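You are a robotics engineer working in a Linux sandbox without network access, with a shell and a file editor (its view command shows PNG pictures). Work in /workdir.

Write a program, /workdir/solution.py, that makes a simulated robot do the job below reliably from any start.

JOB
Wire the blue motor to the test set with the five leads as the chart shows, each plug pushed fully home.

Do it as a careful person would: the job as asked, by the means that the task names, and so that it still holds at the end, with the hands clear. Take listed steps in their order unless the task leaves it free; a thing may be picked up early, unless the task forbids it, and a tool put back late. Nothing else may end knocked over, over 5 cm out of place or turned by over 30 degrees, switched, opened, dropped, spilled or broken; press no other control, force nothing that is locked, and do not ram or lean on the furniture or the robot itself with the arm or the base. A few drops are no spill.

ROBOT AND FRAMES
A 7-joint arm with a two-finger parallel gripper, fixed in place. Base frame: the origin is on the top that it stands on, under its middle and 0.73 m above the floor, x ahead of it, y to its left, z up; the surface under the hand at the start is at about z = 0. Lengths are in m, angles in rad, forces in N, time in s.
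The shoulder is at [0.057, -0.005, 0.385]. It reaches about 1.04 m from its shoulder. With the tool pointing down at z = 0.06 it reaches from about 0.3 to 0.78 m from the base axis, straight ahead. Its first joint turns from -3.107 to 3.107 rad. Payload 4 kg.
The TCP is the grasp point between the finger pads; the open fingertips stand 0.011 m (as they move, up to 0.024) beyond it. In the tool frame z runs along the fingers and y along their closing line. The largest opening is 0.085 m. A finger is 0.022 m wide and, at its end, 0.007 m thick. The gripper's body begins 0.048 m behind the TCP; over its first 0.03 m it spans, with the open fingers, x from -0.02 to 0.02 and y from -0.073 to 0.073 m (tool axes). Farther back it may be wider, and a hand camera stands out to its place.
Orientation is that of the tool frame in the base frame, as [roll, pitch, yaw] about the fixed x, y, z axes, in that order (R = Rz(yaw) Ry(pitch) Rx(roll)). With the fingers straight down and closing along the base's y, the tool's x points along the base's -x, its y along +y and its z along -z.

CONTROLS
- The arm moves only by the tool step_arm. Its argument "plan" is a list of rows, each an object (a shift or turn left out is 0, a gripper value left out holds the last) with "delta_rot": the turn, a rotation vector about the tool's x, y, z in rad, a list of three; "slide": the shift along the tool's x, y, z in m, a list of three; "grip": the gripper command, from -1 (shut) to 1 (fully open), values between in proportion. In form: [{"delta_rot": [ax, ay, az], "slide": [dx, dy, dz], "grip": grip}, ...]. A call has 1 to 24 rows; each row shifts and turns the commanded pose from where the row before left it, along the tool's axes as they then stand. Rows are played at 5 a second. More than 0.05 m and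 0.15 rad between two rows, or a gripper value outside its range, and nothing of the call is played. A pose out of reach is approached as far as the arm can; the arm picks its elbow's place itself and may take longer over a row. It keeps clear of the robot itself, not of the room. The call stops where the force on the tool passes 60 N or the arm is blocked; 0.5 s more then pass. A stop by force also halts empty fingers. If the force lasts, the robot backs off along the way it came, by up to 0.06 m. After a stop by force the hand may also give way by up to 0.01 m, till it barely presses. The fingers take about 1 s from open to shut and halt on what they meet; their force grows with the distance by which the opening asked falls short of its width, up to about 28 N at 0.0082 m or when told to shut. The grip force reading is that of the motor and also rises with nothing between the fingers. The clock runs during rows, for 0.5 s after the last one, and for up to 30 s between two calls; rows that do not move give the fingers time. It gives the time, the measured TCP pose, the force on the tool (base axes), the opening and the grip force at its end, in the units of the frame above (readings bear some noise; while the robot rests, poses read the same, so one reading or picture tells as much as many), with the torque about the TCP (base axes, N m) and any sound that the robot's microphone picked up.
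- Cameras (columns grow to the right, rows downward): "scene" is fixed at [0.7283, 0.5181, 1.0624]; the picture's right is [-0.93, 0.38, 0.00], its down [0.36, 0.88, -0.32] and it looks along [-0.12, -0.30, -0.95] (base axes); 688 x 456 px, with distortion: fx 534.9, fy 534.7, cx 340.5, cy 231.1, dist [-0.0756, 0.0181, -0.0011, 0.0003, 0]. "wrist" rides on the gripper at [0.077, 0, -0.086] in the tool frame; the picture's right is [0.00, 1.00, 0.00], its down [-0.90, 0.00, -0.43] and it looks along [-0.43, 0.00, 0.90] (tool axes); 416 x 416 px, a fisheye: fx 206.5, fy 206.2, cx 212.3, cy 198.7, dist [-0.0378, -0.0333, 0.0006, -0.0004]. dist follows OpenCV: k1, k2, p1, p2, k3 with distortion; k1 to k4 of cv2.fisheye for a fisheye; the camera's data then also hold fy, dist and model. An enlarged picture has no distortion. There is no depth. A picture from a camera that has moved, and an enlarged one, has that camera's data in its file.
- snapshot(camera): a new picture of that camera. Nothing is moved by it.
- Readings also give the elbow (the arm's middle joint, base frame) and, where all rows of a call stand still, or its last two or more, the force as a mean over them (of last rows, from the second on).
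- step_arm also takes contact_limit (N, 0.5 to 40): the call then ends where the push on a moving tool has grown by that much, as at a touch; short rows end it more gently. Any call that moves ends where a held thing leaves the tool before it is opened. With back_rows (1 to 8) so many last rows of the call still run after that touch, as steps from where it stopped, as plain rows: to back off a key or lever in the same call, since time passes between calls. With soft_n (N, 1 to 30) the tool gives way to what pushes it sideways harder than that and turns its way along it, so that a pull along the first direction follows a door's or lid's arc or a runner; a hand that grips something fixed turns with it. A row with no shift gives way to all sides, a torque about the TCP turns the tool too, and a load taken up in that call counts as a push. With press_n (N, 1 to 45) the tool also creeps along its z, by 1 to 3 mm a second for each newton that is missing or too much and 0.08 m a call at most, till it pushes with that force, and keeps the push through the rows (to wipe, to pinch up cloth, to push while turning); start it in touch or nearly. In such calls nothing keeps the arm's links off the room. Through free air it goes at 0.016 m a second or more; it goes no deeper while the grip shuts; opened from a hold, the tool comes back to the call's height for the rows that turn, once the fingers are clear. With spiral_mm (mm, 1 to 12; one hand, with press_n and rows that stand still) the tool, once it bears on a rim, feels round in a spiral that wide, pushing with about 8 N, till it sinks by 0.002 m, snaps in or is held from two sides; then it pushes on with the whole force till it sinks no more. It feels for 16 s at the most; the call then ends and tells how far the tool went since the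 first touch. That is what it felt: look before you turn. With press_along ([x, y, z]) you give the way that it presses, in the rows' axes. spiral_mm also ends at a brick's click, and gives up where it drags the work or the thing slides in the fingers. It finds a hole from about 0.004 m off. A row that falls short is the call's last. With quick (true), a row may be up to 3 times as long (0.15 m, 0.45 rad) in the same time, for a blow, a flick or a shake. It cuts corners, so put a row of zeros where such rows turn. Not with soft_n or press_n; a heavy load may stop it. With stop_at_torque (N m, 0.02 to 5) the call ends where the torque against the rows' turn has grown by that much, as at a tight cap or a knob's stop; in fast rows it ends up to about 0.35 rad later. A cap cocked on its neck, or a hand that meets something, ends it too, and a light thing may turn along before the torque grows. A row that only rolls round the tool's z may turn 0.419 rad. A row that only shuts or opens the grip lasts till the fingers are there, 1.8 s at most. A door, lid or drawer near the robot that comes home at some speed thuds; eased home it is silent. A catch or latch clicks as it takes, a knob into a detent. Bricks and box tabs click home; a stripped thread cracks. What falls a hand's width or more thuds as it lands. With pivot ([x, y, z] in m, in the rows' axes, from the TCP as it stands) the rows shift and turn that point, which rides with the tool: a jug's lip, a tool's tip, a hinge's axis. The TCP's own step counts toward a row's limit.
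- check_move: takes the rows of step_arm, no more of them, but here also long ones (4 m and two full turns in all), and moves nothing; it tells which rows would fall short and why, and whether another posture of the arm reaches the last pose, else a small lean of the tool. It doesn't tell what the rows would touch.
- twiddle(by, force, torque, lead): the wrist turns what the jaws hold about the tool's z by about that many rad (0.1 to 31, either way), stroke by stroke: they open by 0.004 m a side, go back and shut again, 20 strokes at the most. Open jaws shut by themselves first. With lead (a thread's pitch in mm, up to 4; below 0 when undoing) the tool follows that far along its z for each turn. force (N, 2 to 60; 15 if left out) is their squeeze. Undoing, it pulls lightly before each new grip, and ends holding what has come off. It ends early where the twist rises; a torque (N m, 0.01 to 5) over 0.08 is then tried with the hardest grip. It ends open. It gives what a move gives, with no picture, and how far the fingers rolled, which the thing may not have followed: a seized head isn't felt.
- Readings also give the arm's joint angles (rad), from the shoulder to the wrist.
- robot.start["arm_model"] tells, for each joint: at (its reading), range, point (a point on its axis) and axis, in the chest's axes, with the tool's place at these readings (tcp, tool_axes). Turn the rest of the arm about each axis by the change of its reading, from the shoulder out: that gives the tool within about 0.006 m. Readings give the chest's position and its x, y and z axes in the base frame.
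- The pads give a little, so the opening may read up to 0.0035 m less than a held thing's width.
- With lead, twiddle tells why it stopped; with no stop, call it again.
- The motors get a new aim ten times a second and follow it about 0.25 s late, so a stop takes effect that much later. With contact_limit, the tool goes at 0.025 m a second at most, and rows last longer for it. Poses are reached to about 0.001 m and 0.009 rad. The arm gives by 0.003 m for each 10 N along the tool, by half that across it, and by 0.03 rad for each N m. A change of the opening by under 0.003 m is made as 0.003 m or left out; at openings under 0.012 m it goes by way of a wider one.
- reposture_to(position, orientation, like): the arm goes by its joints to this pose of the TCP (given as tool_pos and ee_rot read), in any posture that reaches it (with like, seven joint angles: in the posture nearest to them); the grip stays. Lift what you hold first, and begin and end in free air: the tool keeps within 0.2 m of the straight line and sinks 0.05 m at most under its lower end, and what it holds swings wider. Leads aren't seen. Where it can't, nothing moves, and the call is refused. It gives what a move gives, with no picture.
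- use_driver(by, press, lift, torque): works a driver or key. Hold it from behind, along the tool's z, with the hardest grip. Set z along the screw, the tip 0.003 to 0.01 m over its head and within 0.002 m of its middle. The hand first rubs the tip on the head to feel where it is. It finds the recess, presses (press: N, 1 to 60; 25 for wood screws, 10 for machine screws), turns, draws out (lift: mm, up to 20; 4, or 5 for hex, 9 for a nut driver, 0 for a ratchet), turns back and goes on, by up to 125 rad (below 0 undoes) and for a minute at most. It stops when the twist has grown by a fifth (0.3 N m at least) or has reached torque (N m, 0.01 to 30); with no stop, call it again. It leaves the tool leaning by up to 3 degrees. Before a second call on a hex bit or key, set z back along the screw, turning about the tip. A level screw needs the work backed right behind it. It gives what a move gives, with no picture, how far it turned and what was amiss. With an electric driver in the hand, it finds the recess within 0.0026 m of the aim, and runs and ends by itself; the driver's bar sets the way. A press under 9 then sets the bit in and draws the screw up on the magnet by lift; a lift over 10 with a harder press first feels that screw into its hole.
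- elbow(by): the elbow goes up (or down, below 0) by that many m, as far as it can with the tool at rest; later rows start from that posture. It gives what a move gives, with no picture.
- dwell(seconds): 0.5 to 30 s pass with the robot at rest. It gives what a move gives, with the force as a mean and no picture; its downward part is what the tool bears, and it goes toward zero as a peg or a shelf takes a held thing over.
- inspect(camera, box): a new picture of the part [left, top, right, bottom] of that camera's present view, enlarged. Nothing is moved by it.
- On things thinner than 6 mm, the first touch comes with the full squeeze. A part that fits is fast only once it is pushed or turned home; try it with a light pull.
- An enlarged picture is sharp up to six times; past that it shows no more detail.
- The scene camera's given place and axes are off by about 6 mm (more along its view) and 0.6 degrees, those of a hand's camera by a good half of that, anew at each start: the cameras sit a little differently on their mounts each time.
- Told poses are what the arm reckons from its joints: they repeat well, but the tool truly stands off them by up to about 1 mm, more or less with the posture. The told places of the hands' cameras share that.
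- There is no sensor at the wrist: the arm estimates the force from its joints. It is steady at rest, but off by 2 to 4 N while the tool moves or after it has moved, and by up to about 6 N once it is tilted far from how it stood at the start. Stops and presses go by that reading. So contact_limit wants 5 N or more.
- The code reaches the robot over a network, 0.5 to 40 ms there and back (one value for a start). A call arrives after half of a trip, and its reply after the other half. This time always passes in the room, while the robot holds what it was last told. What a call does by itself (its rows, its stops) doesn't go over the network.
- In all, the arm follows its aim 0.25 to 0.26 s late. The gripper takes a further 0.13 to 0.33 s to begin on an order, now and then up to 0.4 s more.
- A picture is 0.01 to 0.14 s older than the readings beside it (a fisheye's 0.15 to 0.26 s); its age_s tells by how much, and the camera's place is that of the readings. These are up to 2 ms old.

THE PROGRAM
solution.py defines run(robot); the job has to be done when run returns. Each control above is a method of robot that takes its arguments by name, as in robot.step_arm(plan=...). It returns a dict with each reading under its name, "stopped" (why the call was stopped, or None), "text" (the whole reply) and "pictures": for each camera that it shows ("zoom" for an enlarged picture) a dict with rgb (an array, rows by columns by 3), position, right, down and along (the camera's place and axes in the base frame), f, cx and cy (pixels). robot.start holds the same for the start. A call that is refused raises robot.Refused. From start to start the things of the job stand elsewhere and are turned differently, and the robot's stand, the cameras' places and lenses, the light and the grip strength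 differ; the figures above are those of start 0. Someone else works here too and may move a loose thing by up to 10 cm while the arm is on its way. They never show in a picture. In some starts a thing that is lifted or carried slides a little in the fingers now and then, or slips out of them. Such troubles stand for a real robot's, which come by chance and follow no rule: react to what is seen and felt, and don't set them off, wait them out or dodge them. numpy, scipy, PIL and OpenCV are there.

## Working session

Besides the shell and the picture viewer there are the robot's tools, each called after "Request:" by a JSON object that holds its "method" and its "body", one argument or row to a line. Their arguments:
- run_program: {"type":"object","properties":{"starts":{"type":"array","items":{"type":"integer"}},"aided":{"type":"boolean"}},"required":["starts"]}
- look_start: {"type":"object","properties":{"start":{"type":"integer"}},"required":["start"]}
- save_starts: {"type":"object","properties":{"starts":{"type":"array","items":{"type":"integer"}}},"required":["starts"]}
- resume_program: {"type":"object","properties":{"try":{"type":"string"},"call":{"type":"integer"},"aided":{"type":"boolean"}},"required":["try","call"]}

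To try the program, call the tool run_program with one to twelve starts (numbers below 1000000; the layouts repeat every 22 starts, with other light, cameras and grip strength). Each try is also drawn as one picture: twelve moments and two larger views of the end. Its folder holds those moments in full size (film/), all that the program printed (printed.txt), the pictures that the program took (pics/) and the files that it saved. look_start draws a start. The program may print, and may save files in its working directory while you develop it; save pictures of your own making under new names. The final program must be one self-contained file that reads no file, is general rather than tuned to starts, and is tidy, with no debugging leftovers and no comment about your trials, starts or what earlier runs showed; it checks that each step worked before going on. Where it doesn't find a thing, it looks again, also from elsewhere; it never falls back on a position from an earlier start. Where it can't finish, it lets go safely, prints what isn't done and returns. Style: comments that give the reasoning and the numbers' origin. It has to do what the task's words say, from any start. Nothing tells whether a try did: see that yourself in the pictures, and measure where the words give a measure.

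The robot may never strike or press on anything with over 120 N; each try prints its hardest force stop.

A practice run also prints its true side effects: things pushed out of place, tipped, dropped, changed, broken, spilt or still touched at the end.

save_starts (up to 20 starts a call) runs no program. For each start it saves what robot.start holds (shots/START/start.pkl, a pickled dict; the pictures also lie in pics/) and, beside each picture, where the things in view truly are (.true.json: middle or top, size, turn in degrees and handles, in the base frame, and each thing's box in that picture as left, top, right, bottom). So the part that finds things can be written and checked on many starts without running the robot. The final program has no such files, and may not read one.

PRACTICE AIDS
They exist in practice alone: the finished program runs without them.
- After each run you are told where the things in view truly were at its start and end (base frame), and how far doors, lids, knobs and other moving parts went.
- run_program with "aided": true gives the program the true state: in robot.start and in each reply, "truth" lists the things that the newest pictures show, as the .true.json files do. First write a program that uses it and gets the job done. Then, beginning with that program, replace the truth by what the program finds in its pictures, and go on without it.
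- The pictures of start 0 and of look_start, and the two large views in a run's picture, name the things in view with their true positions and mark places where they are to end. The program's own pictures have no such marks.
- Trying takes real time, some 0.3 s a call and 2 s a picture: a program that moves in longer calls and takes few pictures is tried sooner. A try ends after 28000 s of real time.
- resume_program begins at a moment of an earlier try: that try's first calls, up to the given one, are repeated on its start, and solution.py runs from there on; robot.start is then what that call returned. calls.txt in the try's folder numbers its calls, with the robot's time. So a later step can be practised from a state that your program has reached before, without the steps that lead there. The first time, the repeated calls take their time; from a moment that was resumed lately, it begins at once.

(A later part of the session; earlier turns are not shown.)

```bash
cd /workdir && ls && cat build.sh exp.py rec.py dbg.sh && wc -l src/*.py && cat src/a_base.py
```

```text
__pycache__
build.sh
dbg.sh
dev.py
exp.py
hand.py
lay.py
lib.py
mont.py
ortho.py
ov.py
pics
plan_test.py
rec.py
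rp.py
runs
shots
show.py
sol.py
solution.py
src
start0
sub.py
summ.py
t.py
v
#!/bin/bash
cd /workdir; cat src/[a-z]_*.py > sol.py
from sol import *
from rec import *
np.set_printoptions(precision=4,suppress=True,linewidth=200)
class W(Wiring):
    def debug(s,tag,*a):
        a=list(a)
        if len(a)>1 and getattr(a[-1],'shape',0)==(4,4):
            if tag=='over': d=(inverse(a[-2])@a[-1])[:3,3]
            else: d=a[-1][:3,3]-a[-2][:3,3]
            a[-2:]=[np.round(d*1000,1)]
        if a and isinstance(a[0],dict): a[0]=[round(float(v),3) for v in a[0].values()]
        out('DBG',tag,*a)
def run(robot):
    rb=Rec(robot);c=W(rb);rb.job=c
    import sol
    for k in ('green','blue','red'): pass
    try:
        c.survey();c.measure_edge()
        for colour in ('black','yellow'):
            for device,socket in zip(c.devices,CHART[colour][::-1]):
                for _ in range(3):
                    if socket not in device.wired:
                        c.debug("=====",colour,device.name)
                        try: c.wire(colour,device,socket)
                        except Trouble as t: c.debug("TROUBLE",t);c.recover()
    finally: out('DBG ===== END',len(c.motor.wired)+len(c.test_set.wired),'real',round(time.time()-rb.t0))
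"""Development only: a robot proxy that records calls, pictures and truth."""
import pickle, time, numpy as np, cv2, traceback, sys, os
KNOWN=('time_s','tool_pos','ee_rot','contact_force','wrist_torque','finger_gap','gripper_force','joint angles','elbow','chest position','chest axes',"joints allow a turn about the tool's z of",'mean force')
def out(*a):
    with open('log.txt','a') as f: print(*a,file=f)
class Rec:
    def __init__(s,robot,n0=0):
        s._r=robot;s.start=robot.start;s.Refused=robot.Refused;s.n=n0;s.last=robot.start;s.t0=time.time()
        os.makedirs('rec',exist_ok=True)
        pickle.dump(robot.start,open('start.pkl','wb'))
        s.truth=robot.start.get('truth');s.job=None
    def __getattr__(s,name):
        f=getattr(s._r,name)
        def call(**k):
            s.n+=1
            who='/'.join(fr.name for fr in traceback.extract_stack()[:-1] if fr.filename.endswith('sol.py'))[-60:]
            try: r=f(**k)
            except s.Refused as e:
                out(s.n,name,'REFUSED',e,who);raise
            if r.get('truth'): s.truth=r['truth']
            if 'tool_pos' in r:
                s.last=r
                extra=[l[:80] for l in r['text'].split('\n') if l.split(':')[0] not in KNOWN]
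                if name=='reposture_to': extra.append('like '+str(np.round(np.subtract(r['joint angles'],k['like']),2).tolist()))
                extra=[e for e in extra if not e.startswith(('hardest press','stops so far','mean force'))]
                out(s.n,name[:4],'t',r['time_s'],'p',r['tool_pos'],'F',r['contact_force'],'gap',r['finger_gap'],'q',np.round(r['joint angles'],1).tolist(),who.split('/',0)[0][-34:],extra or '')
            elif name=='check_move':
                if 'would fall short' in r['text']: out(s.n,'check',r['text'][:170],who[-30:])
            for cam,pic in r.get('pictures',{}).items():
                st={}
                if s.job is not None:
                    st=dict(mount=s.job.mount,motor=s.job.motor.pose,test_set=s.job.test_set.pose,wired=(dict(s.job.motor.wired),dict(s.job.test_set.wired)),bench=s.job.bench)
                pickle.dump(dict(pic=pic,last={a:b for a,b in s.last.items() if a not in('pictures','truth')},truth=r.get('truth'),who=who,state=st),open(f'rec/{s.n:04d}.pkl','wb'))
                out(s.n,'pic',cam,'f',pic['f'],who[-40:])
            return r
        return call
#!/bin/bash
for d in /workdir/runs/$1; do echo -n "## $(basename $d)"; awk '/^[0-9]/{n=$1} /^DBG/{ if ($2=="rings") next; if ($2=="=====") printf "\n[%s]", n; $1=""; printf "%s;", $0}' $d/log.txt | sed "s/===== //; s/  */ /g; s/\[ /[/g; s/'//g; s/np.float64//g; s/, /,/g; s/test set/set/; s/; the commanded pose is now the measured one//; s/0\.0*\([0-9]\)/.&/g; s/\.0\./\./g; s/TROUBLE/!!/g" | grep -v "${2:-zzzz}"; echo; done
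  448 src/a_base.py
  214 src/b_see.py
  222 src/c_plugs.py
  211 src/d_job.py
  420 src/e_job.py
 1515 total
"""Wire the blue motor to the test set with the five leads.

The plugs lie flat but go in upright.  Each is therefore gripped with the hand
leaning back over its cable; a quarter turn later the plug hangs pin down, with
the hand leaning behind the sockets and the cable falling away to the front.
Everything is found with the wrist camera, whose mount is first measured on the
socket rings.  Poses are 4 x 4 matrices; lengths are in m, angles in rad.
"""
import functools
import itertools

import cv2
import numpy as np
from scipy.optimize import least_squares
from scipy.spatial.transform import Rotation

rad = np.radians
UP = np.array([0.0, 0.0, 1.0])

# The chart: lead colour -> (test set socket, motor socket).  The order suits the motor:
# the hand leans over its back row and toward the test set, so the front row (U2, Z1)
# comes first, and each row is filled from the shaft's side.
CHART = {"black": ("N1", "U2"), "yellow": ("CAP", "Z1"), "green": ("PE", "E"),
         "blue": ("N2", "Z2"), "red": ("L", "U1")}

# Device frames sit in the middle of the socket panel: u (x) along the socket rows,
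# v (y) toward the front, z up.  Sizes were measured in enlarged pictures.
MOTOR_SOCKETS = {"U1": (0.038, -0.018), "Z2": (0.0, -0.018), "E": (-0.038, -0.018),
                 "Z1": (0.019, 0.018), "U2": (-0.019, 0.018)}
SET_SOCKETS = {"L": (0.08, 0.037), "N1": (0.04, 0.037), "CAP": (0.0, 0.037),
               "N2": (-0.04, 0.037), "PE": (-0.08, 0.037)}
MOTOR_HEIGHT, SET_HEIGHT = 0.138, 0.070
RING_RADIUS = 0.0085

# A plug's frame sits on the front face of its eight-sided body, z along the pin.
PLUG_RADIUS, BODY, TAPER, PIN = 0.0065, 0.0296, 0.01, 0.016
CABLE_LENGTH, CABLE_RADIUS = 0.58, 0.002

# Tool frame: the camera is on its +x side.  Nearly shut, the pads end 0.024 m
# beyond the TCP; they are 0.022 m wide and 0.007 m thick there.
TIP_Z, PAD_HALF, PAD_THICK = 0.024, 0.011, 0.007
CAMERA_AT = np.array([0.077, 0.0, -0.086])
FULL_GAP = 0.085
# Angle between tool and pin.  At 42 degrees the hand clears the table by 0.04 m at
# the pick-up, and the camera clears the panel by as much at the socket.
SLANT = rad(42)


class Trouble(Exception):
    """A step didn't work; the caller looks again and makes a new attempt."""


# ---------------------------------------------------------------- geometry

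def turn(vector):
    return Rotation.from_rotvec(vector).as_matrix()


def rotvec(matrix):
    return Rotation.from_matrix(matrix).as_rotvec()


def frame(position=(0, 0, 0), rotation=np.eye(3)):
    pose = np.eye(4)
    pose[:3, :3], pose[:3, 3] = rotation, position
    return pose


def flat_frame(x, y, z, yaw):
    return frame((x, y, z), turn(UP * yaw))


def nudge(change):
    """The small motion given by three shifts and a rotation vector."""
    return frame(change[:3], turn(change[3:]))


def inverse(pose):
    return frame(-pose[:3, :3].T @ pose[:3, 3], pose[:3, :3].T)


def apply(pose, points):
    return np.asarray(points, float) @ pose[:3, :3].T + pose[:3, 3]


def shifted(pose, shift):
    return frame(pose[:3, 3] + shift, pose[:3, :3])


def raised_to(pose, z):
    return shifted(pose, UP * max(0.0, z - pose[2, 3]))


def blend(a, b, part):
    between = turn(part * rotvec(a[:3, :3].T @ b[:3, :3]))
    return frame(a[:3, 3] + part * (b[:3, 3] - a[:3, 3]), a[:3, :3] @ between)


def apart(a, b):
    """Distance and angle between two poses."""
    return np.linalg.norm(b[:3, 3] - a[:3, 3]), np.linalg.norm(rotvec(a[:3, :3].T @ b[:3, :3]))


def in_steps(start, way, step=0.04, angle=0.13):
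    """The poses after `start` on straight lines through `way`."""
    poses = []
    for a, b in zip([start] + list(way), way):
        distance, swing = apart(a, b)
        count = int(max(1, np.ceil(distance / step), np.ceil(swing / angle)))
        poses += [blend(a, b, (i + 1) / count) for i in range(count)]
    return poses


def bearing(vector):
    return np.arctan2(vector[1], vector[0])


def wrap(angle):
    return (angle + np.pi) % (2 * np.pi) - np.pi


def hand_rotation(side, tilt):
    """Fingers down with the camera toward the bearing `side`, then tilted that way."""
    return turn(UP * side) @ np.diag([1.0, -1.0, -1.0]) @ turn([0, tilt, 0])


def lying_plug(x, y, yaw, z=PLUG_RADIUS):
    """A plug flat on the bench, with its x up and its pin toward the bearing `yaw`."""
    return frame((x, y, z), hand_rotation(yaw, np.pi / 2))


# ---------------------------------------------------------------- what the hand can hit

@functools.lru_cache(maxsize=None)
def hand_points(gap):
    """Points on the hand's outline, 0.01 m apart or less, in the tool frame."""
    inner = gap / 2
    # Blocks as (x from, x to, y from, y to, z from, z to), mirrored in y; taken from
    # side and front views of the hand.
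    blocks = [(-PAD_HALF, PAD_HALF, inner, inner + PAD_THICK, 0.014, TIP_Z),
              (-PAD_HALF, PAD_HALF, inner, inner + 0.013, -0.015, 0.014),
              (-0.015, 0.015, inner, inner + 0.034, -0.030, -0.015),
              (-0.015, 0.015, inner, 0.050 + inner / 2, -0.048, -0.030),
              (-0.016, 0.016, 0.0, 0.065 + inner / 5, -0.085, -0.048),
              (-0.021, 0.021, 0.0, 0.043, -0.103, -0.060),
              (-0.055, -0.032, 0.0, 0.022, -0.127, -0.084),     # box opposite the camera
              (0.063, 0.099, 0.0, 0.014, -0.120, -0.084),       # camera
              (0.035, 0.079, 0.0, 0.047, -0.167, -0.139)]       # vision module
    points = []
    for block in blocks:
        axes = [np.linspace(a, b, int(np.ceil((b - a) / 0.01)) + 1)
                for a, b in zip(block[::2], block[1::2])]
        grid = np.array(list(itertools.product(*axes)))
        on_face = np.isclose(grid, block[::2]) | np.isclose(grid, block[1::2])
        points += [grid[on_face.sum(1) >= 2] * (1, side, 1) for side in (1, -1)]
    around = np.linspace(0, 2 * np.pi, 16, endpoint=False)
    points += [np.c_[0.039 * np.cos(around), 0.039 * np.sin(around), np.full(16, z)]
               for z in np.arange(-0.103, -0.26, -0.015)]
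    return np.vstack(points)


class Box:
    def __init__(self, pose, low, high):
        low, high = np.array(low, float), np.array(high, float)
        self.pose = pose @ frame((low + high) / 2)
        self.half = (high - low) / 2

    def distance(self, points):
        out = np.abs((points - self.pose[:3, 3]) @ self.pose[:3, :3]) - self.half
        return np.linalg.norm(np.maximum(out, 0), axis=-1) + np.minimum(out.max(-1), 0)

    def corners(self):
        return apply(self.pose, self.half * list(itertools.product((-1, 1), repeat=3)))


def finger_boxes(pose, gap):
    """Boxes that hold all that the camera sees of the hand; opening draws the tips back."""
    tip = TIP_Z + 0.002 - 0.013 * (gap / FULL_GAP) ** 2
    blocks = [((-0.013, gap / 2 - 0.002, -0.02), (0.013, gap / 2 + 0.015, tip)),
              ((-0.02, gap / 2 - 0.012, -0.09), (0.02, 0.08, tip - 0.036)),
              ((-0.03, 0.0, -0.12), (0.03, 0.08, -0.045))]
    return [Box(pose @ frame(rotation=turn(UP * half)), low, high) for low, high in blocks for half in (0, np.pi)]


def clearance(boxes, points):
    return np.min([box.distance(points) for box in boxes], axis=0)


def hand_clearance(boxes, poses, gap):
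    """For each tool pose, the least distance from the hand to the boxes."""
    poses = np.asarray(poses)
    points = hand_points(round(gap, 3)) @ poses[:, :3, :3].transpose(0, 2, 1) + poses[:, None, :3, 3]
    return clearance(boxes, points).min(1)


# The robot's own stand (plate and pole) is fixed in the base frame.
STAND = [Box(frame(), (-0.10, -0.135, 0.0), (0.135, 0.225, 0.105)),
         Box(frame(), (-0.085, 0.135, 0.1), (-0.025, 0.195, 1.2))]
BENCH = Box(frame(), (-2, -2, -1), (2, 2, 0))
CABLE_ZONE = Box(frame(), (-2, -2, -1), (2, 2, 0.215))     # seated cables arch up to here


class Device:
    """The motor or the test set: its pose, its sockets and which of them are wired."""

    def __init__(self, name, height, sockets, solids):
        self.name, self.height, self.sockets, self.solids = name, height, sockets, solids
        self.pose = None
        self.wired = {}

    def socket(self, name):
        return self.pose @ frame((*self.sockets[name], 0))

    def boxes(self):
        return [Box(self.pose, low, high) for low, high in self.solids]

    def plug_boxes(self):
        """Seated plugs with their tapers; the cables above them give way."""
        return [Box(self.socket(name), (-half, -half, 0), (half, half, top))
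                for name in self.wired for half, top in ((PLUG_RADIUS, BODY), (0.004, BODY + TAPER + 0.004))]


def new_motor():
    return Device("motor", MOTOR_HEIGHT, MOTOR_SOCKETS, [
        ((-0.058, -0.045, -0.04), (0.058, 0.045, 0.0)),           # terminal box
        ((-0.085, -0.058, -0.138), (0.113, 0.058, -0.045)),       # body, lower part
        ((-0.085, -0.042, -0.05), (0.113, 0.042, -0.02)),         # body, upper part
        ((-0.054, -0.062, -0.138), (0.054, 0.062, -0.128)),       # feet
        ((-0.114, -0.007, -0.086), (-0.08, 0.007, -0.071))])      # shaft


def new_test_set():
    return Device("test set", SET_HEIGHT, SET_SOCKETS, [((-0.12, -0.07, -0.07), (0.12, 0.07, 0.0))])


# ---------------------------------------------------------------- the arm

class ArmModel:
    """Kinematics for many postures at once, to foresee where straight moves lead."""

    def __init__(self, start):
        model, chest = start["arm_model"], np.array(start["chest position"])
        self.at = np.array(model["at"])
        self.low, self.high = np.array(model["range"]).T
        self.points = np.array(model["point"]) + chest
        self.axes = np.array(model["axis"]) / np.linalg.norm(model["axis"], axis=1)[:, None]
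        self.tool = frame(np.array(model["tcp"]) + chest,
                          Rotation.from_matrix(np.array(model["tool_axes"]).T).as_matrix())

    def forward(self, q):
        """Tool position and rotation, and each joint's point and axis."""
        rotation, shift = np.tile(np.eye(3), (len(q), 1, 1)), np.zeros((len(q), 3))
        points, axes = [], []
        for point, axis, angle in zip(self.points, self.axes, (q - self.at).T):
            points.append(rotation @ point + shift)
            axes.append(rotation @ axis)
            rotation = rotation @ turn(angle[:, None] * axis)
            shift = points[-1] - rotation @ point
        return (rotation @ self.tool[:3, 3] + shift, rotation @ self.tool[:3, :3],
                np.stack(points, 1), np.stack(axes, 1))

    def solve(self, q, pose, rounds):
        """Least joint motion to the pose, as the robot does it; also tells who got there."""
        for _ in range(rounds):
            position, rotation, points, axes = self.forward(q)
            # Angles count as the arc that they make at 0.3 m, the length of the hand.
            error = np.c_[pose[:3, 3] - position, 0.3 * rotvec(pose[:3, :3] @ rotation.transpose(0, 2, 1))]
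            jacobian = np.concatenate([np.cross(axes, position[:, None] - points), 0.3 * axes], 2)
            normal = jacobian.transpose(0, 2, 1) @ jacobian + 2e-4 * np.eye(6)
            step = (jacobian @ np.linalg.solve(normal, error[..., None]))[..., 0]
            step *= 0.4 / np.maximum(0.4, np.abs(step).max(1, keepdims=True))
            q = np.clip(q + step, self.low, self.high)
        return q, np.linalg.norm(error, axis=1) < 0.002

    def room(self, q, boxes):
        """Clearance of the links (0.05 m thick), and margin to the joints' ends."""
        points = self.forward(q)[2]
        # Upper arm, forearm and the first half of the wrist; the rest counts as hand.
        links = np.stack([points[:, a] + part * length * (points[:, b] - points[:, a])
                          for a, b, length in ((2, 3, 1), (3, 5, 1), (5, 6, 0.5)) for part in (0.25, 0.5, 0.75, 1)], 1)
        # A straight elbow is an end, too: the arm's reach ends there.
        margin = np.minimum(np.minimum(q - self.low, self.high - q).min(1), 0.7 * (np.abs(q[:, 3]) - 0.2))
        return clearance(boxes, links).min(1) - 0.05, margin

    def follow(self, q, poses, boxes):
        """Postures at the end of the poses, and each run's merit (-inf where it fails)."""
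        q, merit = q.copy(), np.full(len(q), np.inf)
        for pose in poses:
            alive = np.flatnonzero(merit > -np.inf)
            if not len(alive):
                break
            ahead, there = self.solve(q[alive], pose, 4)
            free, margin = self.room(ahead, boxes)
            # A leap of a joint means a singular posture, where the real arm may go another way.
            leap = np.abs(ahead - q[alive]).max(1)
            good = there & (free > 0.012) & (margin > 0.06) & (leap < 0.55)
            here = np.minimum.reduce([free / 0.08, margin / 0.35, (0.6 - leap) / 0.3, np.ones(len(alive))])
            merit[alive] = np.minimum(merit[alive], np.where(good, here, -np.inf))
            q[alive] = ahead
        return q, merit

    def postures(self, pose):
        """A spread of postures for the pose: elbow swung either way, wrist flipped or not."""
        toward = bearing(pose[:3, 3] - 0.3 * pose[:3, 2])
        seeds = np.array([(toward + 0.55 * swing, 0.8, swing, 1.5, roll, bend, spin)
                          for swing in (-1.2, -0.6, 0.0, 0.6, 1.2) for roll in (-2.2, 0.0, 2.2)
                          for bend in (-1.0, 1.0) for spin in (-2.0, 0.0, 2.0)])
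        q, there = self.solve(seeds, pose, 25)
        return q[there & (q[:, 1] > -0.3)]


class Arm:
    """The robot's controls in terms of poses."""

    def __init__(self, robot):
        self.robot = robot
        self.reading = robot.start
        self.model = ArmModel(robot.start)
        self.wall = None

    @property
    def pose(self):
        return frame(self.reading["tool_pos"], Rotation.from_euler("xyz", self.reading["ee_rot"]).as_matrix())

    @property
    def joints(self):
        return np.array([self.reading["joint angles"]])

    @property
    def gap(self):
        return self.reading["finger_gap"]

    @property
    def force(self):
        return np.array(self.reading["contact_force"])

    @staticmethod
    def rows(poses):
        steps = [inverse(a) @ b for a, b in zip(poses, poses[1:])]
        return [{"slide": step[:3, 3].tolist(), "delta_rot": rotvec(step[:3, :3]).tolist()} for step in steps]

    def play(self, rows, **options):
        """Play rows; False if the call was stopped."""
        self.reading = self.robot.step_arm(plan=rows, **options)
        return not self.reading["stopped"]

    def wall_room(self, poses):
        """The links' least distance from the wall, from here through the poses."""
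        if self.wall is None:
            return np.inf
        postures = [self.joints]
        for pose in poses:
            postures.append(self.model.solve(postures[-1], pose, 3)[0])
        return self.model.room(np.vstack(postures[1:]), [self.wall])[0].min()

    def attempt(self, way, step=0.04, angle=0.13, **options):
        """Go through the poses on straight lines; False if the arm was stopped on the way."""
        poses = in_steps(self.pose, way, step, angle)
        rows = self.rows([self.pose] + poses)
        while rows:
            # The arm picks its elbow's place itself, and the model foresees that (to 0.03 m)
            # only for some 0.2 m.  So it goes in parts, and the elbow is raised off the wall.
            count = min(24, round(0.2 / step))
            if self.wall_room(poses[:count]) < 0.0:
                self.reading = self.robot.elbow(by=0.15)
                if self.wall_room(poses[:count]) < min(-0.02, self.wall_room([self.pose]) - 0.002):
                    return False
            if not self.play(rows[:count], **options):
                return False
            rows, poses = rows[count:], poses[count:]
        return True

    def move(self, way, **options):
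        if not self.attempt(way, **options):
            raise Trouble(f"the arm stopped: {self.reading['stopped'] or 'its elbow is at the wall'}")
        distance, angle = apart(self.pose, way[-1])
        if distance > 0.008 or angle > 0.05:
            raise Trouble("the arm fell short")

    def settle_at(self, pose, within=0.0006):
        """Move, then take out what joint friction leaves (about 0.001 m)."""
        for _ in range(4):
            self.move([pose], step=0.02)
            if apart(self.pose, pose)[0] < within:
                break

    def reaches(self, way):
        """The robot's own verdict on a way from here; it knows its body better than the model."""
        return not self.robot.check_move(plan=self.rows([self.pose] + list(way))).get("would fall short")

    def open_to(self, gap):
        self.play([{"grip": 2 * gap / FULL_GAP - 1}])

    def rest(self, seconds=0.5):
        self.reading = self.robot.dwell(seconds=seconds)

    def swing(self, path):
        """Go by joints through the postures, in stages too short for the robot to take another way."""
        here = self.joints[0]
        for joints, following in zip(path, [*path[1:], np.inf]):
            if np.abs(following - here).max() > 0.9:
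                here = joints
                position, rotation = (part[0] for part in self.model.forward(joints[None])[:2])
                try:
                    self.reading = self.robot.reposture_to(
                        position=position.tolist(), orientation=Rotation.from_matrix(rotation).as_euler("xyz").tolist(),
                        like=joints.tolist())
                except self.robot.Refused:
                    return False
                if self.reading["stopped"]:
                    raise Trouble(f"the arm stopped: {self.reading['stopped']}")
        return True

    def swing_path(self, goal, boxes):
        """Postures from here to the goal that keep off everything, or None."""
        parts = np.linspace(0, 1, 25)[1:, None]
        for lift in (0.0, 0.3, 0.6):        # of the shoulder, half way
            path = self.joints + parts * (goal - self.joints) - lift * np.sin(np.pi * parts) * np.eye(7)[1]
            poses = [frame(*pose) for pose in zip(*self.model.forward(path)[:2])]
            if (self.model.room(path, boxes)[0].min() > 0.01
                    and hand_clearance(boxes + [CABLE_ZONE], poses, self.gap).min() > 0.012):
                return path
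        return None

    def best_merit(self, way, boxes):
        return self.model.follow(self.model.postures(way[0]), in_steps(way[0], way), boxes)[1].max(initial=-np.inf)

    def travel(self, way, boxes, least=0.0):
        """Go to way[0] in a posture that does all the rest with the `least` merit; False if there is none."""
        model, rest, there = self.model, in_steps(way[0], way), in_steps(self.pose, way[:1])
        straight, merit = model.follow(self.joints, there, boxes)
        if (merit[0] > 0.3 and model.follow(straight, rest, boxes)[1][0] > max(least, 0.6)
                and hand_clearance(boxes, there, self.gap).min() > 0.01 and self.reaches(way)):
            self.move(way[:1])
            if model.follow(self.joints, rest, boxes)[1][0] > max(least, 0.3):
                return True
        q = np.vstack([straight, model.postures(way[0])])
        merit = model.follow(q, rest, boxes)[1]
        if merit.max() <= least:
            return False
        # Among equals: the elbow high, and little way to go.
        liking = merit + 0.5 * model.forward(q)[2][:, 3, 2] - 0.03 * np.abs(q - self.joints).sum(1)
        paths = (self.swing_path(q[i], boxes) for i in np.argsort(-liking)[:15] if merit[i] > least)
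        for path in itertools.islice((path for path in paths if path is not None), 3):
            if self.swing(path) and self.reaches(way):
                self.move(way[:1])
                return True
        return False
```

```bash
cd /workdir && cat src/d_job.py
```

```text
# ---------------------------------------------------------------- the workplace

CRUISE_Z = 0.25         # the lowest point of the hand passes over seated cables at this height
CAMERA_TILT = rad(25.5)  # the camera looks this far off the tool's z, toward the fingers


def aloft(pose):
    return shifted(pose, UP * max(0.0, CRUISE_Z - apply(pose, hand_points(0.02))[:, 2].min()))


def view_pose(target, distance, side, tilt, aim):
    """The tool pose that shows the target `aim` above the picture's middle, clear of the fingers."""
    rotation = hand_rotation(side, tilt)
    ray = np.array([np.sin(aim - CAMERA_TILT), 0, np.cos(aim - CAMERA_TILT)])
    return frame(target - rotation @ (CAMERA_AT + distance * ray), rotation)


class Cell:
    """What is known of the workplace, and the ways to look at it."""

    def __init__(self, robot):
        self.robot, self.arm = robot, Arm(robot)
        self.motor, self.test_set = new_motor(), new_test_set()
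        self.devices = (self.motor, self.test_set)
        self.mount = np.eye(4)
        self.lens = robot.start["pictures"]["wrist"]
        self.bench = None       # frame on the front edge, level with the test set: x along it, y outward
        self.backdrop = []
        self.overview, self.loose = None, []

    def obstacles(self):
        boxes = STAND + self.backdrop
        for device in self.devices:
            if device.pose is not None:
                boxes = boxes + device.boxes() + device.plug_boxes()
        return boxes

    def set_bench(self, edge):
        """Lay the bench frame on that edge, and keep the arm off the chart and the wall."""
        self.bench = edge @ frame((apply(inverse(edge), self.test_set.pose[:3, 3])[0], 0, 0))
        # The chart (0.42 m wide, 0.265 m high) stands behind the test set, 0.40 m or more
        # from the edge, and leans back by 33 degrees.
        chart = Box(self.bench @ frame((0, -0.40, 0), turn([rad(33), 0, 0])), (-0.3, -0.1, 0), (0.3, 0, 0.32))
        # The bench is 0.70 m deep.  The elbow is 0.02 m thicker than the links, and strays by 0.04 m.
        self.arm.wall = Box(self.bench, (-2, -2, -1), (2, -0.64, 2))
        self.backdrop = [chart, self.arm.wall]

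    def on_bench(self, points):
        """Points in the bench frame."""
        return apply(inverse(self.bench), points)

    def snapshot(self):
        return Picture(self.robot.snapshot(camera="wrist")["pictures"]["wrist"], self.mount)

    def enlarge(self, points):
        """An enlarged picture of the part of the wrist camera's view that holds the points."""
        # The camera's told place rides with the tool, so the lens's first picture tells the box.
        lens = Picture(self.lens, self.mount)
        lens.pose = self.arm.pose @ frame(CAMERA_AT, turn([0, -CAMERA_TILT, 0]) @ turn(UP * np.pi / 2)) @ self.mount
        # Beyond 125 px from the middle an undistorted picture spends its pixels on the rim.
        pixels = np.clip(lens.project(points), lens.centre - 125, lens.centre + 125)
        middle = (pixels.min(0) + pixels.max(0)) / 2
        half = max(np.ptp(pixels, axis=0).max() / 2, 35)       # six times is the sharpest
        middle = np.clip(middle, lens.centre - 125 + half, lens.centre + 125 - half)
        box = np.round(np.r_[middle - half, middle + half]).astype(int).tolist()
        return Picture(self.robot.inspect(camera="wrist", box=box)["pictures"]["zoom"], self.mount)

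    def rise(self):
        above = aloft(self.arm.pose)
        if apart(self.arm.pose, above)[0] > 0.005:
            self.arm.attempt([above])

    def go_to(self, poses):
        """Take the hand to the first of the poses that it can get to from above."""
        self.rise()
        boxes = self.obstacles() + [BENCH]
        for pose in poses:
            way = [aloft(pose), pose]
            if hand_clearance(boxes, in_steps(way[0], way), self.arm.gap).min() < 0.012:
                continue
            if self.arm.travel(way, boxes):
                self.arm.move([pose])
                self.arm.rest()
                return True
        return False

    def look_down(self, target, distance, side, aim=rad(15)):
        """Put the camera over the target, with its side as near to `side` as the arm allows."""
        return self.go_to(view_pose(target, distance, side + rad(swing), CAMERA_TILT - aim + rad(lean), aim)
                          for lean in (0, 20, -20) for swing in (0, 45, -45, 90, -90, 180))

    def spot(self, device, picture, centre, reach):
        """Take the device's rough pose from a wide picture, if it shows there."""
        score, pose = match_panel(picture, device, centre, reach, rad(np.arange(-180, 180, 6)))
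        # A panel in full view correlates by 0.6 to 0.8, other things by 0.45 at most.
        if score > 0.5:
            device.pose = match_panel(picture, device, pose[:3, 3], 0.02,
                                      bearing(pose[:3, 0]) + rad(np.arange(-6, 6.1, 1.5)))[1]
        return score > 0.5

    def find_devices(self):
        """Rough poses of both devices, from the first picture or from high above the bench."""
        picture, centre = Picture(self.lens, self.mount), np.array([0.45, 0.1, 0.1])
        lookouts = iter([(15, 0.5, 0), (-20, 0.5, 0), (50, 0.45, 0), (0, 0.6, -90), (0, 0.4, -90), (-60, 0.45, 0)])
        while not all([device.pose is not None or self.spot(device, picture, centre, 0.35) for device in self.devices]):
            toward, radius, side = next(lookouts, (None,) * 3)
            if toward is None:
                raise Trouble("the motor or the test set is nowhere to be seen")
            centre = np.array([radius * np.cos(rad(toward)), radius * np.sin(rad(toward)), 0.1])
            self.look_down(centre, 0.37, rad(toward + side))
            picture = self.snapshot()
        # The devices stand in a row along the bench, within 8 degrees, some 0.3 m from its edge.
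        across = self.test_set.pose[:3, 3] - self.motor.pose[:3, 3]
        yaw = bearing(across / np.linalg.norm(across) + self.motor.pose[:3, 0] + self.test_set.pose[:3, 0])
        self.set_bench(flat_frame(*self.test_set.pose[:2, 3], 0.0, yaw) @ frame((0, 0.3, 0)))
        self.take_edge(Picture(self.robot.start["pictures"]["scene"], np.eye(4)))

    def take_edge(self, picture):
        contrast, edge = find_edge(picture, self.bench)
        if contrast > 0.3:      # the true edge has 0.45 or more
            self.set_bench(edge)

    def read_rings(self, device, reach, names):
        """An enlarged picture of those sockets, and the rings found in it."""
        around = np.vstack([plane_grid(device.socket(name), *[0.01 + reach] * 3).reshape(-1, 3) for name in names])
        picture = self.enlarge(around)
        return picture, find_rings(picture, device, reach)

    def survey(self):
        """Find both devices and measure the camera's mount on their rings."""
        self.find_devices()
        # Views from several sides and slants tell a shifted camera from a shifted device.
        views = [(self.test_set, 0, 20), (self.test_set, -90, -25), (self.test_set, -90, 20),
                 (self.motor, -90, -25), (self.motor, 0, 20), (self.motor, 90, 20), (self.motor, -90, 40)]
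        sightings = []
        for device, side, tilt in views:
            middle = apply(device.pose, (*np.mean(list(device.sockets.values()), axis=0), 0))
            side = bearing(device.pose[:3, 0]) + rad(side)
            if not self.go_to(view_pose(middle, 0.21, side + rad(swing), rad(tilt), rad(10)) for swing in (0, 30, -30)):
                continue
            picture, rings = self.read_rings(device, 0.012, device.sockets)
            if len(rings) >= 4:
                pose, misfit = fit_panel(picture, device, rings, np.array([0.01, 0.01, 0.003, 0.01, 0.01, 0.1]))
                if misfit < 0.0004:
                    device.pose = pose
                    sightings.append((picture, device, rings))
        if any(sum(seen is device for _, seen, _ in sightings) < 2 for device in self.devices):
            raise Trouble("too few good views of the sockets")
        self.mount, poses = calibrate(sightings)
        for device, pose in poses.items():
            device.pose = pose

    def bench_view(self, picture, centre, radius):
        return BenchView(picture, centre, radius, self.bench, self.obstacles() + finger_boxes(self.arm.pose, self.arm.gap))

    def lookouts(self, device):
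        """Places (u, v, camera side) in the bench frame to look down on, the device's own end first."""
        motor = self.on_bench(self.motor.pose[:3, 3])[0]
        ends = [(motor - 0.13, -0.13, np.pi), (0.14, -0.13, 0.0)]
        own, other = ends if device is self.motor else ends[::-1]
        return [own, (motor / 2, -0.17, -np.pi / 2), (own[0], -0.27, own[2]), other, (motor / 2, -0.05, own[2])]

    def overlook(self, u, v, side):
        """Look down on that part of the bench, and note the loose plugs there."""
        centre = apply(self.bench, (u, v, 0))
        if not self.look_down(centre, 0.38, bearing(self.bench[:3, 0]) + side):
            return []
        self.overview = self.bench_view(self.snapshot(), centre, 0.36)
        self.loose = self.overview.plugs()
        return self.loose

    def measure_edge(self):
        """The scene camera puts the edge up to 0.025 m off, and plugs lie as near to it as that."""
        middle = apply(self.bench, (-0.15, -0.1, 0))
        if self.look_down(middle, 0.45, bearing(self.bench[:3, 1]), aim=0.0):
            self.take_edge(self.snapshot())

    def look_closer(self, plug):
        """The plug as an enlarged picture shows it, or None if there is none after all."""
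        around = plane_grid(frame(plug.middle), 0.045, 0.045, 0.045).reshape(-1, 3)
        picture = self.enlarge(around)
        view = self.bench_view(picture, plug.middle, 0.06)
        seen = view.plug_near(plug.colour, plug.middle)
        if seen.likeness < 0.35 or not view.sees(seen.middle):
            return None
        return Plug(plug.colour, fit_outline(picture, seen.pose, (0, 0.0015, 0.0025, 0.06, 0, 0)), seen.likeness, view)

    def look_along(self, plug):
        """The pieces of a plug's cable, from an enlarged picture in which the fingers hide none of it."""
        middle = apply(plug.pose, (0, 0, -0.13))
        if not self.look_down(middle, 0.36, bearing(-self.bench[:3, 1])):
            return []
        picture = self.enlarge(plane_grid(frame(middle), 0.13, 0.13, 0.13).reshape(-1, 3))
        return list(self.bench_view(picture, middle, 0.13).cable(plug))

    def find_plug(self, colour, device):
        for u, v, side in self.lookouts(device):
            centre = apply(self.bench, (u, v, 0))
            plugs = [plug for plug in self.overlook(u, v, side) if plug.colour == colour]
            # Sure ones first, and of a lead's two plugs the nearer.
            for plug in sorted(plugs, key=lambda plug: np.linalg.norm(plug.middle - centre) + (plug.likeness < 0.55)):
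                camera = self.overview.picture
                if np.abs(camera.project(plug.middle) - camera.centre).max() > 100:
                    self.look_down(plug.middle, 0.38, bearing(self.bench[:3, 0]) + side)
                seen = self.look_closer(plug)
                if seen:
                    self.loose = [other for other in self.loose if other is not plug]
                    return seen
        raise Trouble(f"no loose {colour} plug is to be seen")
```

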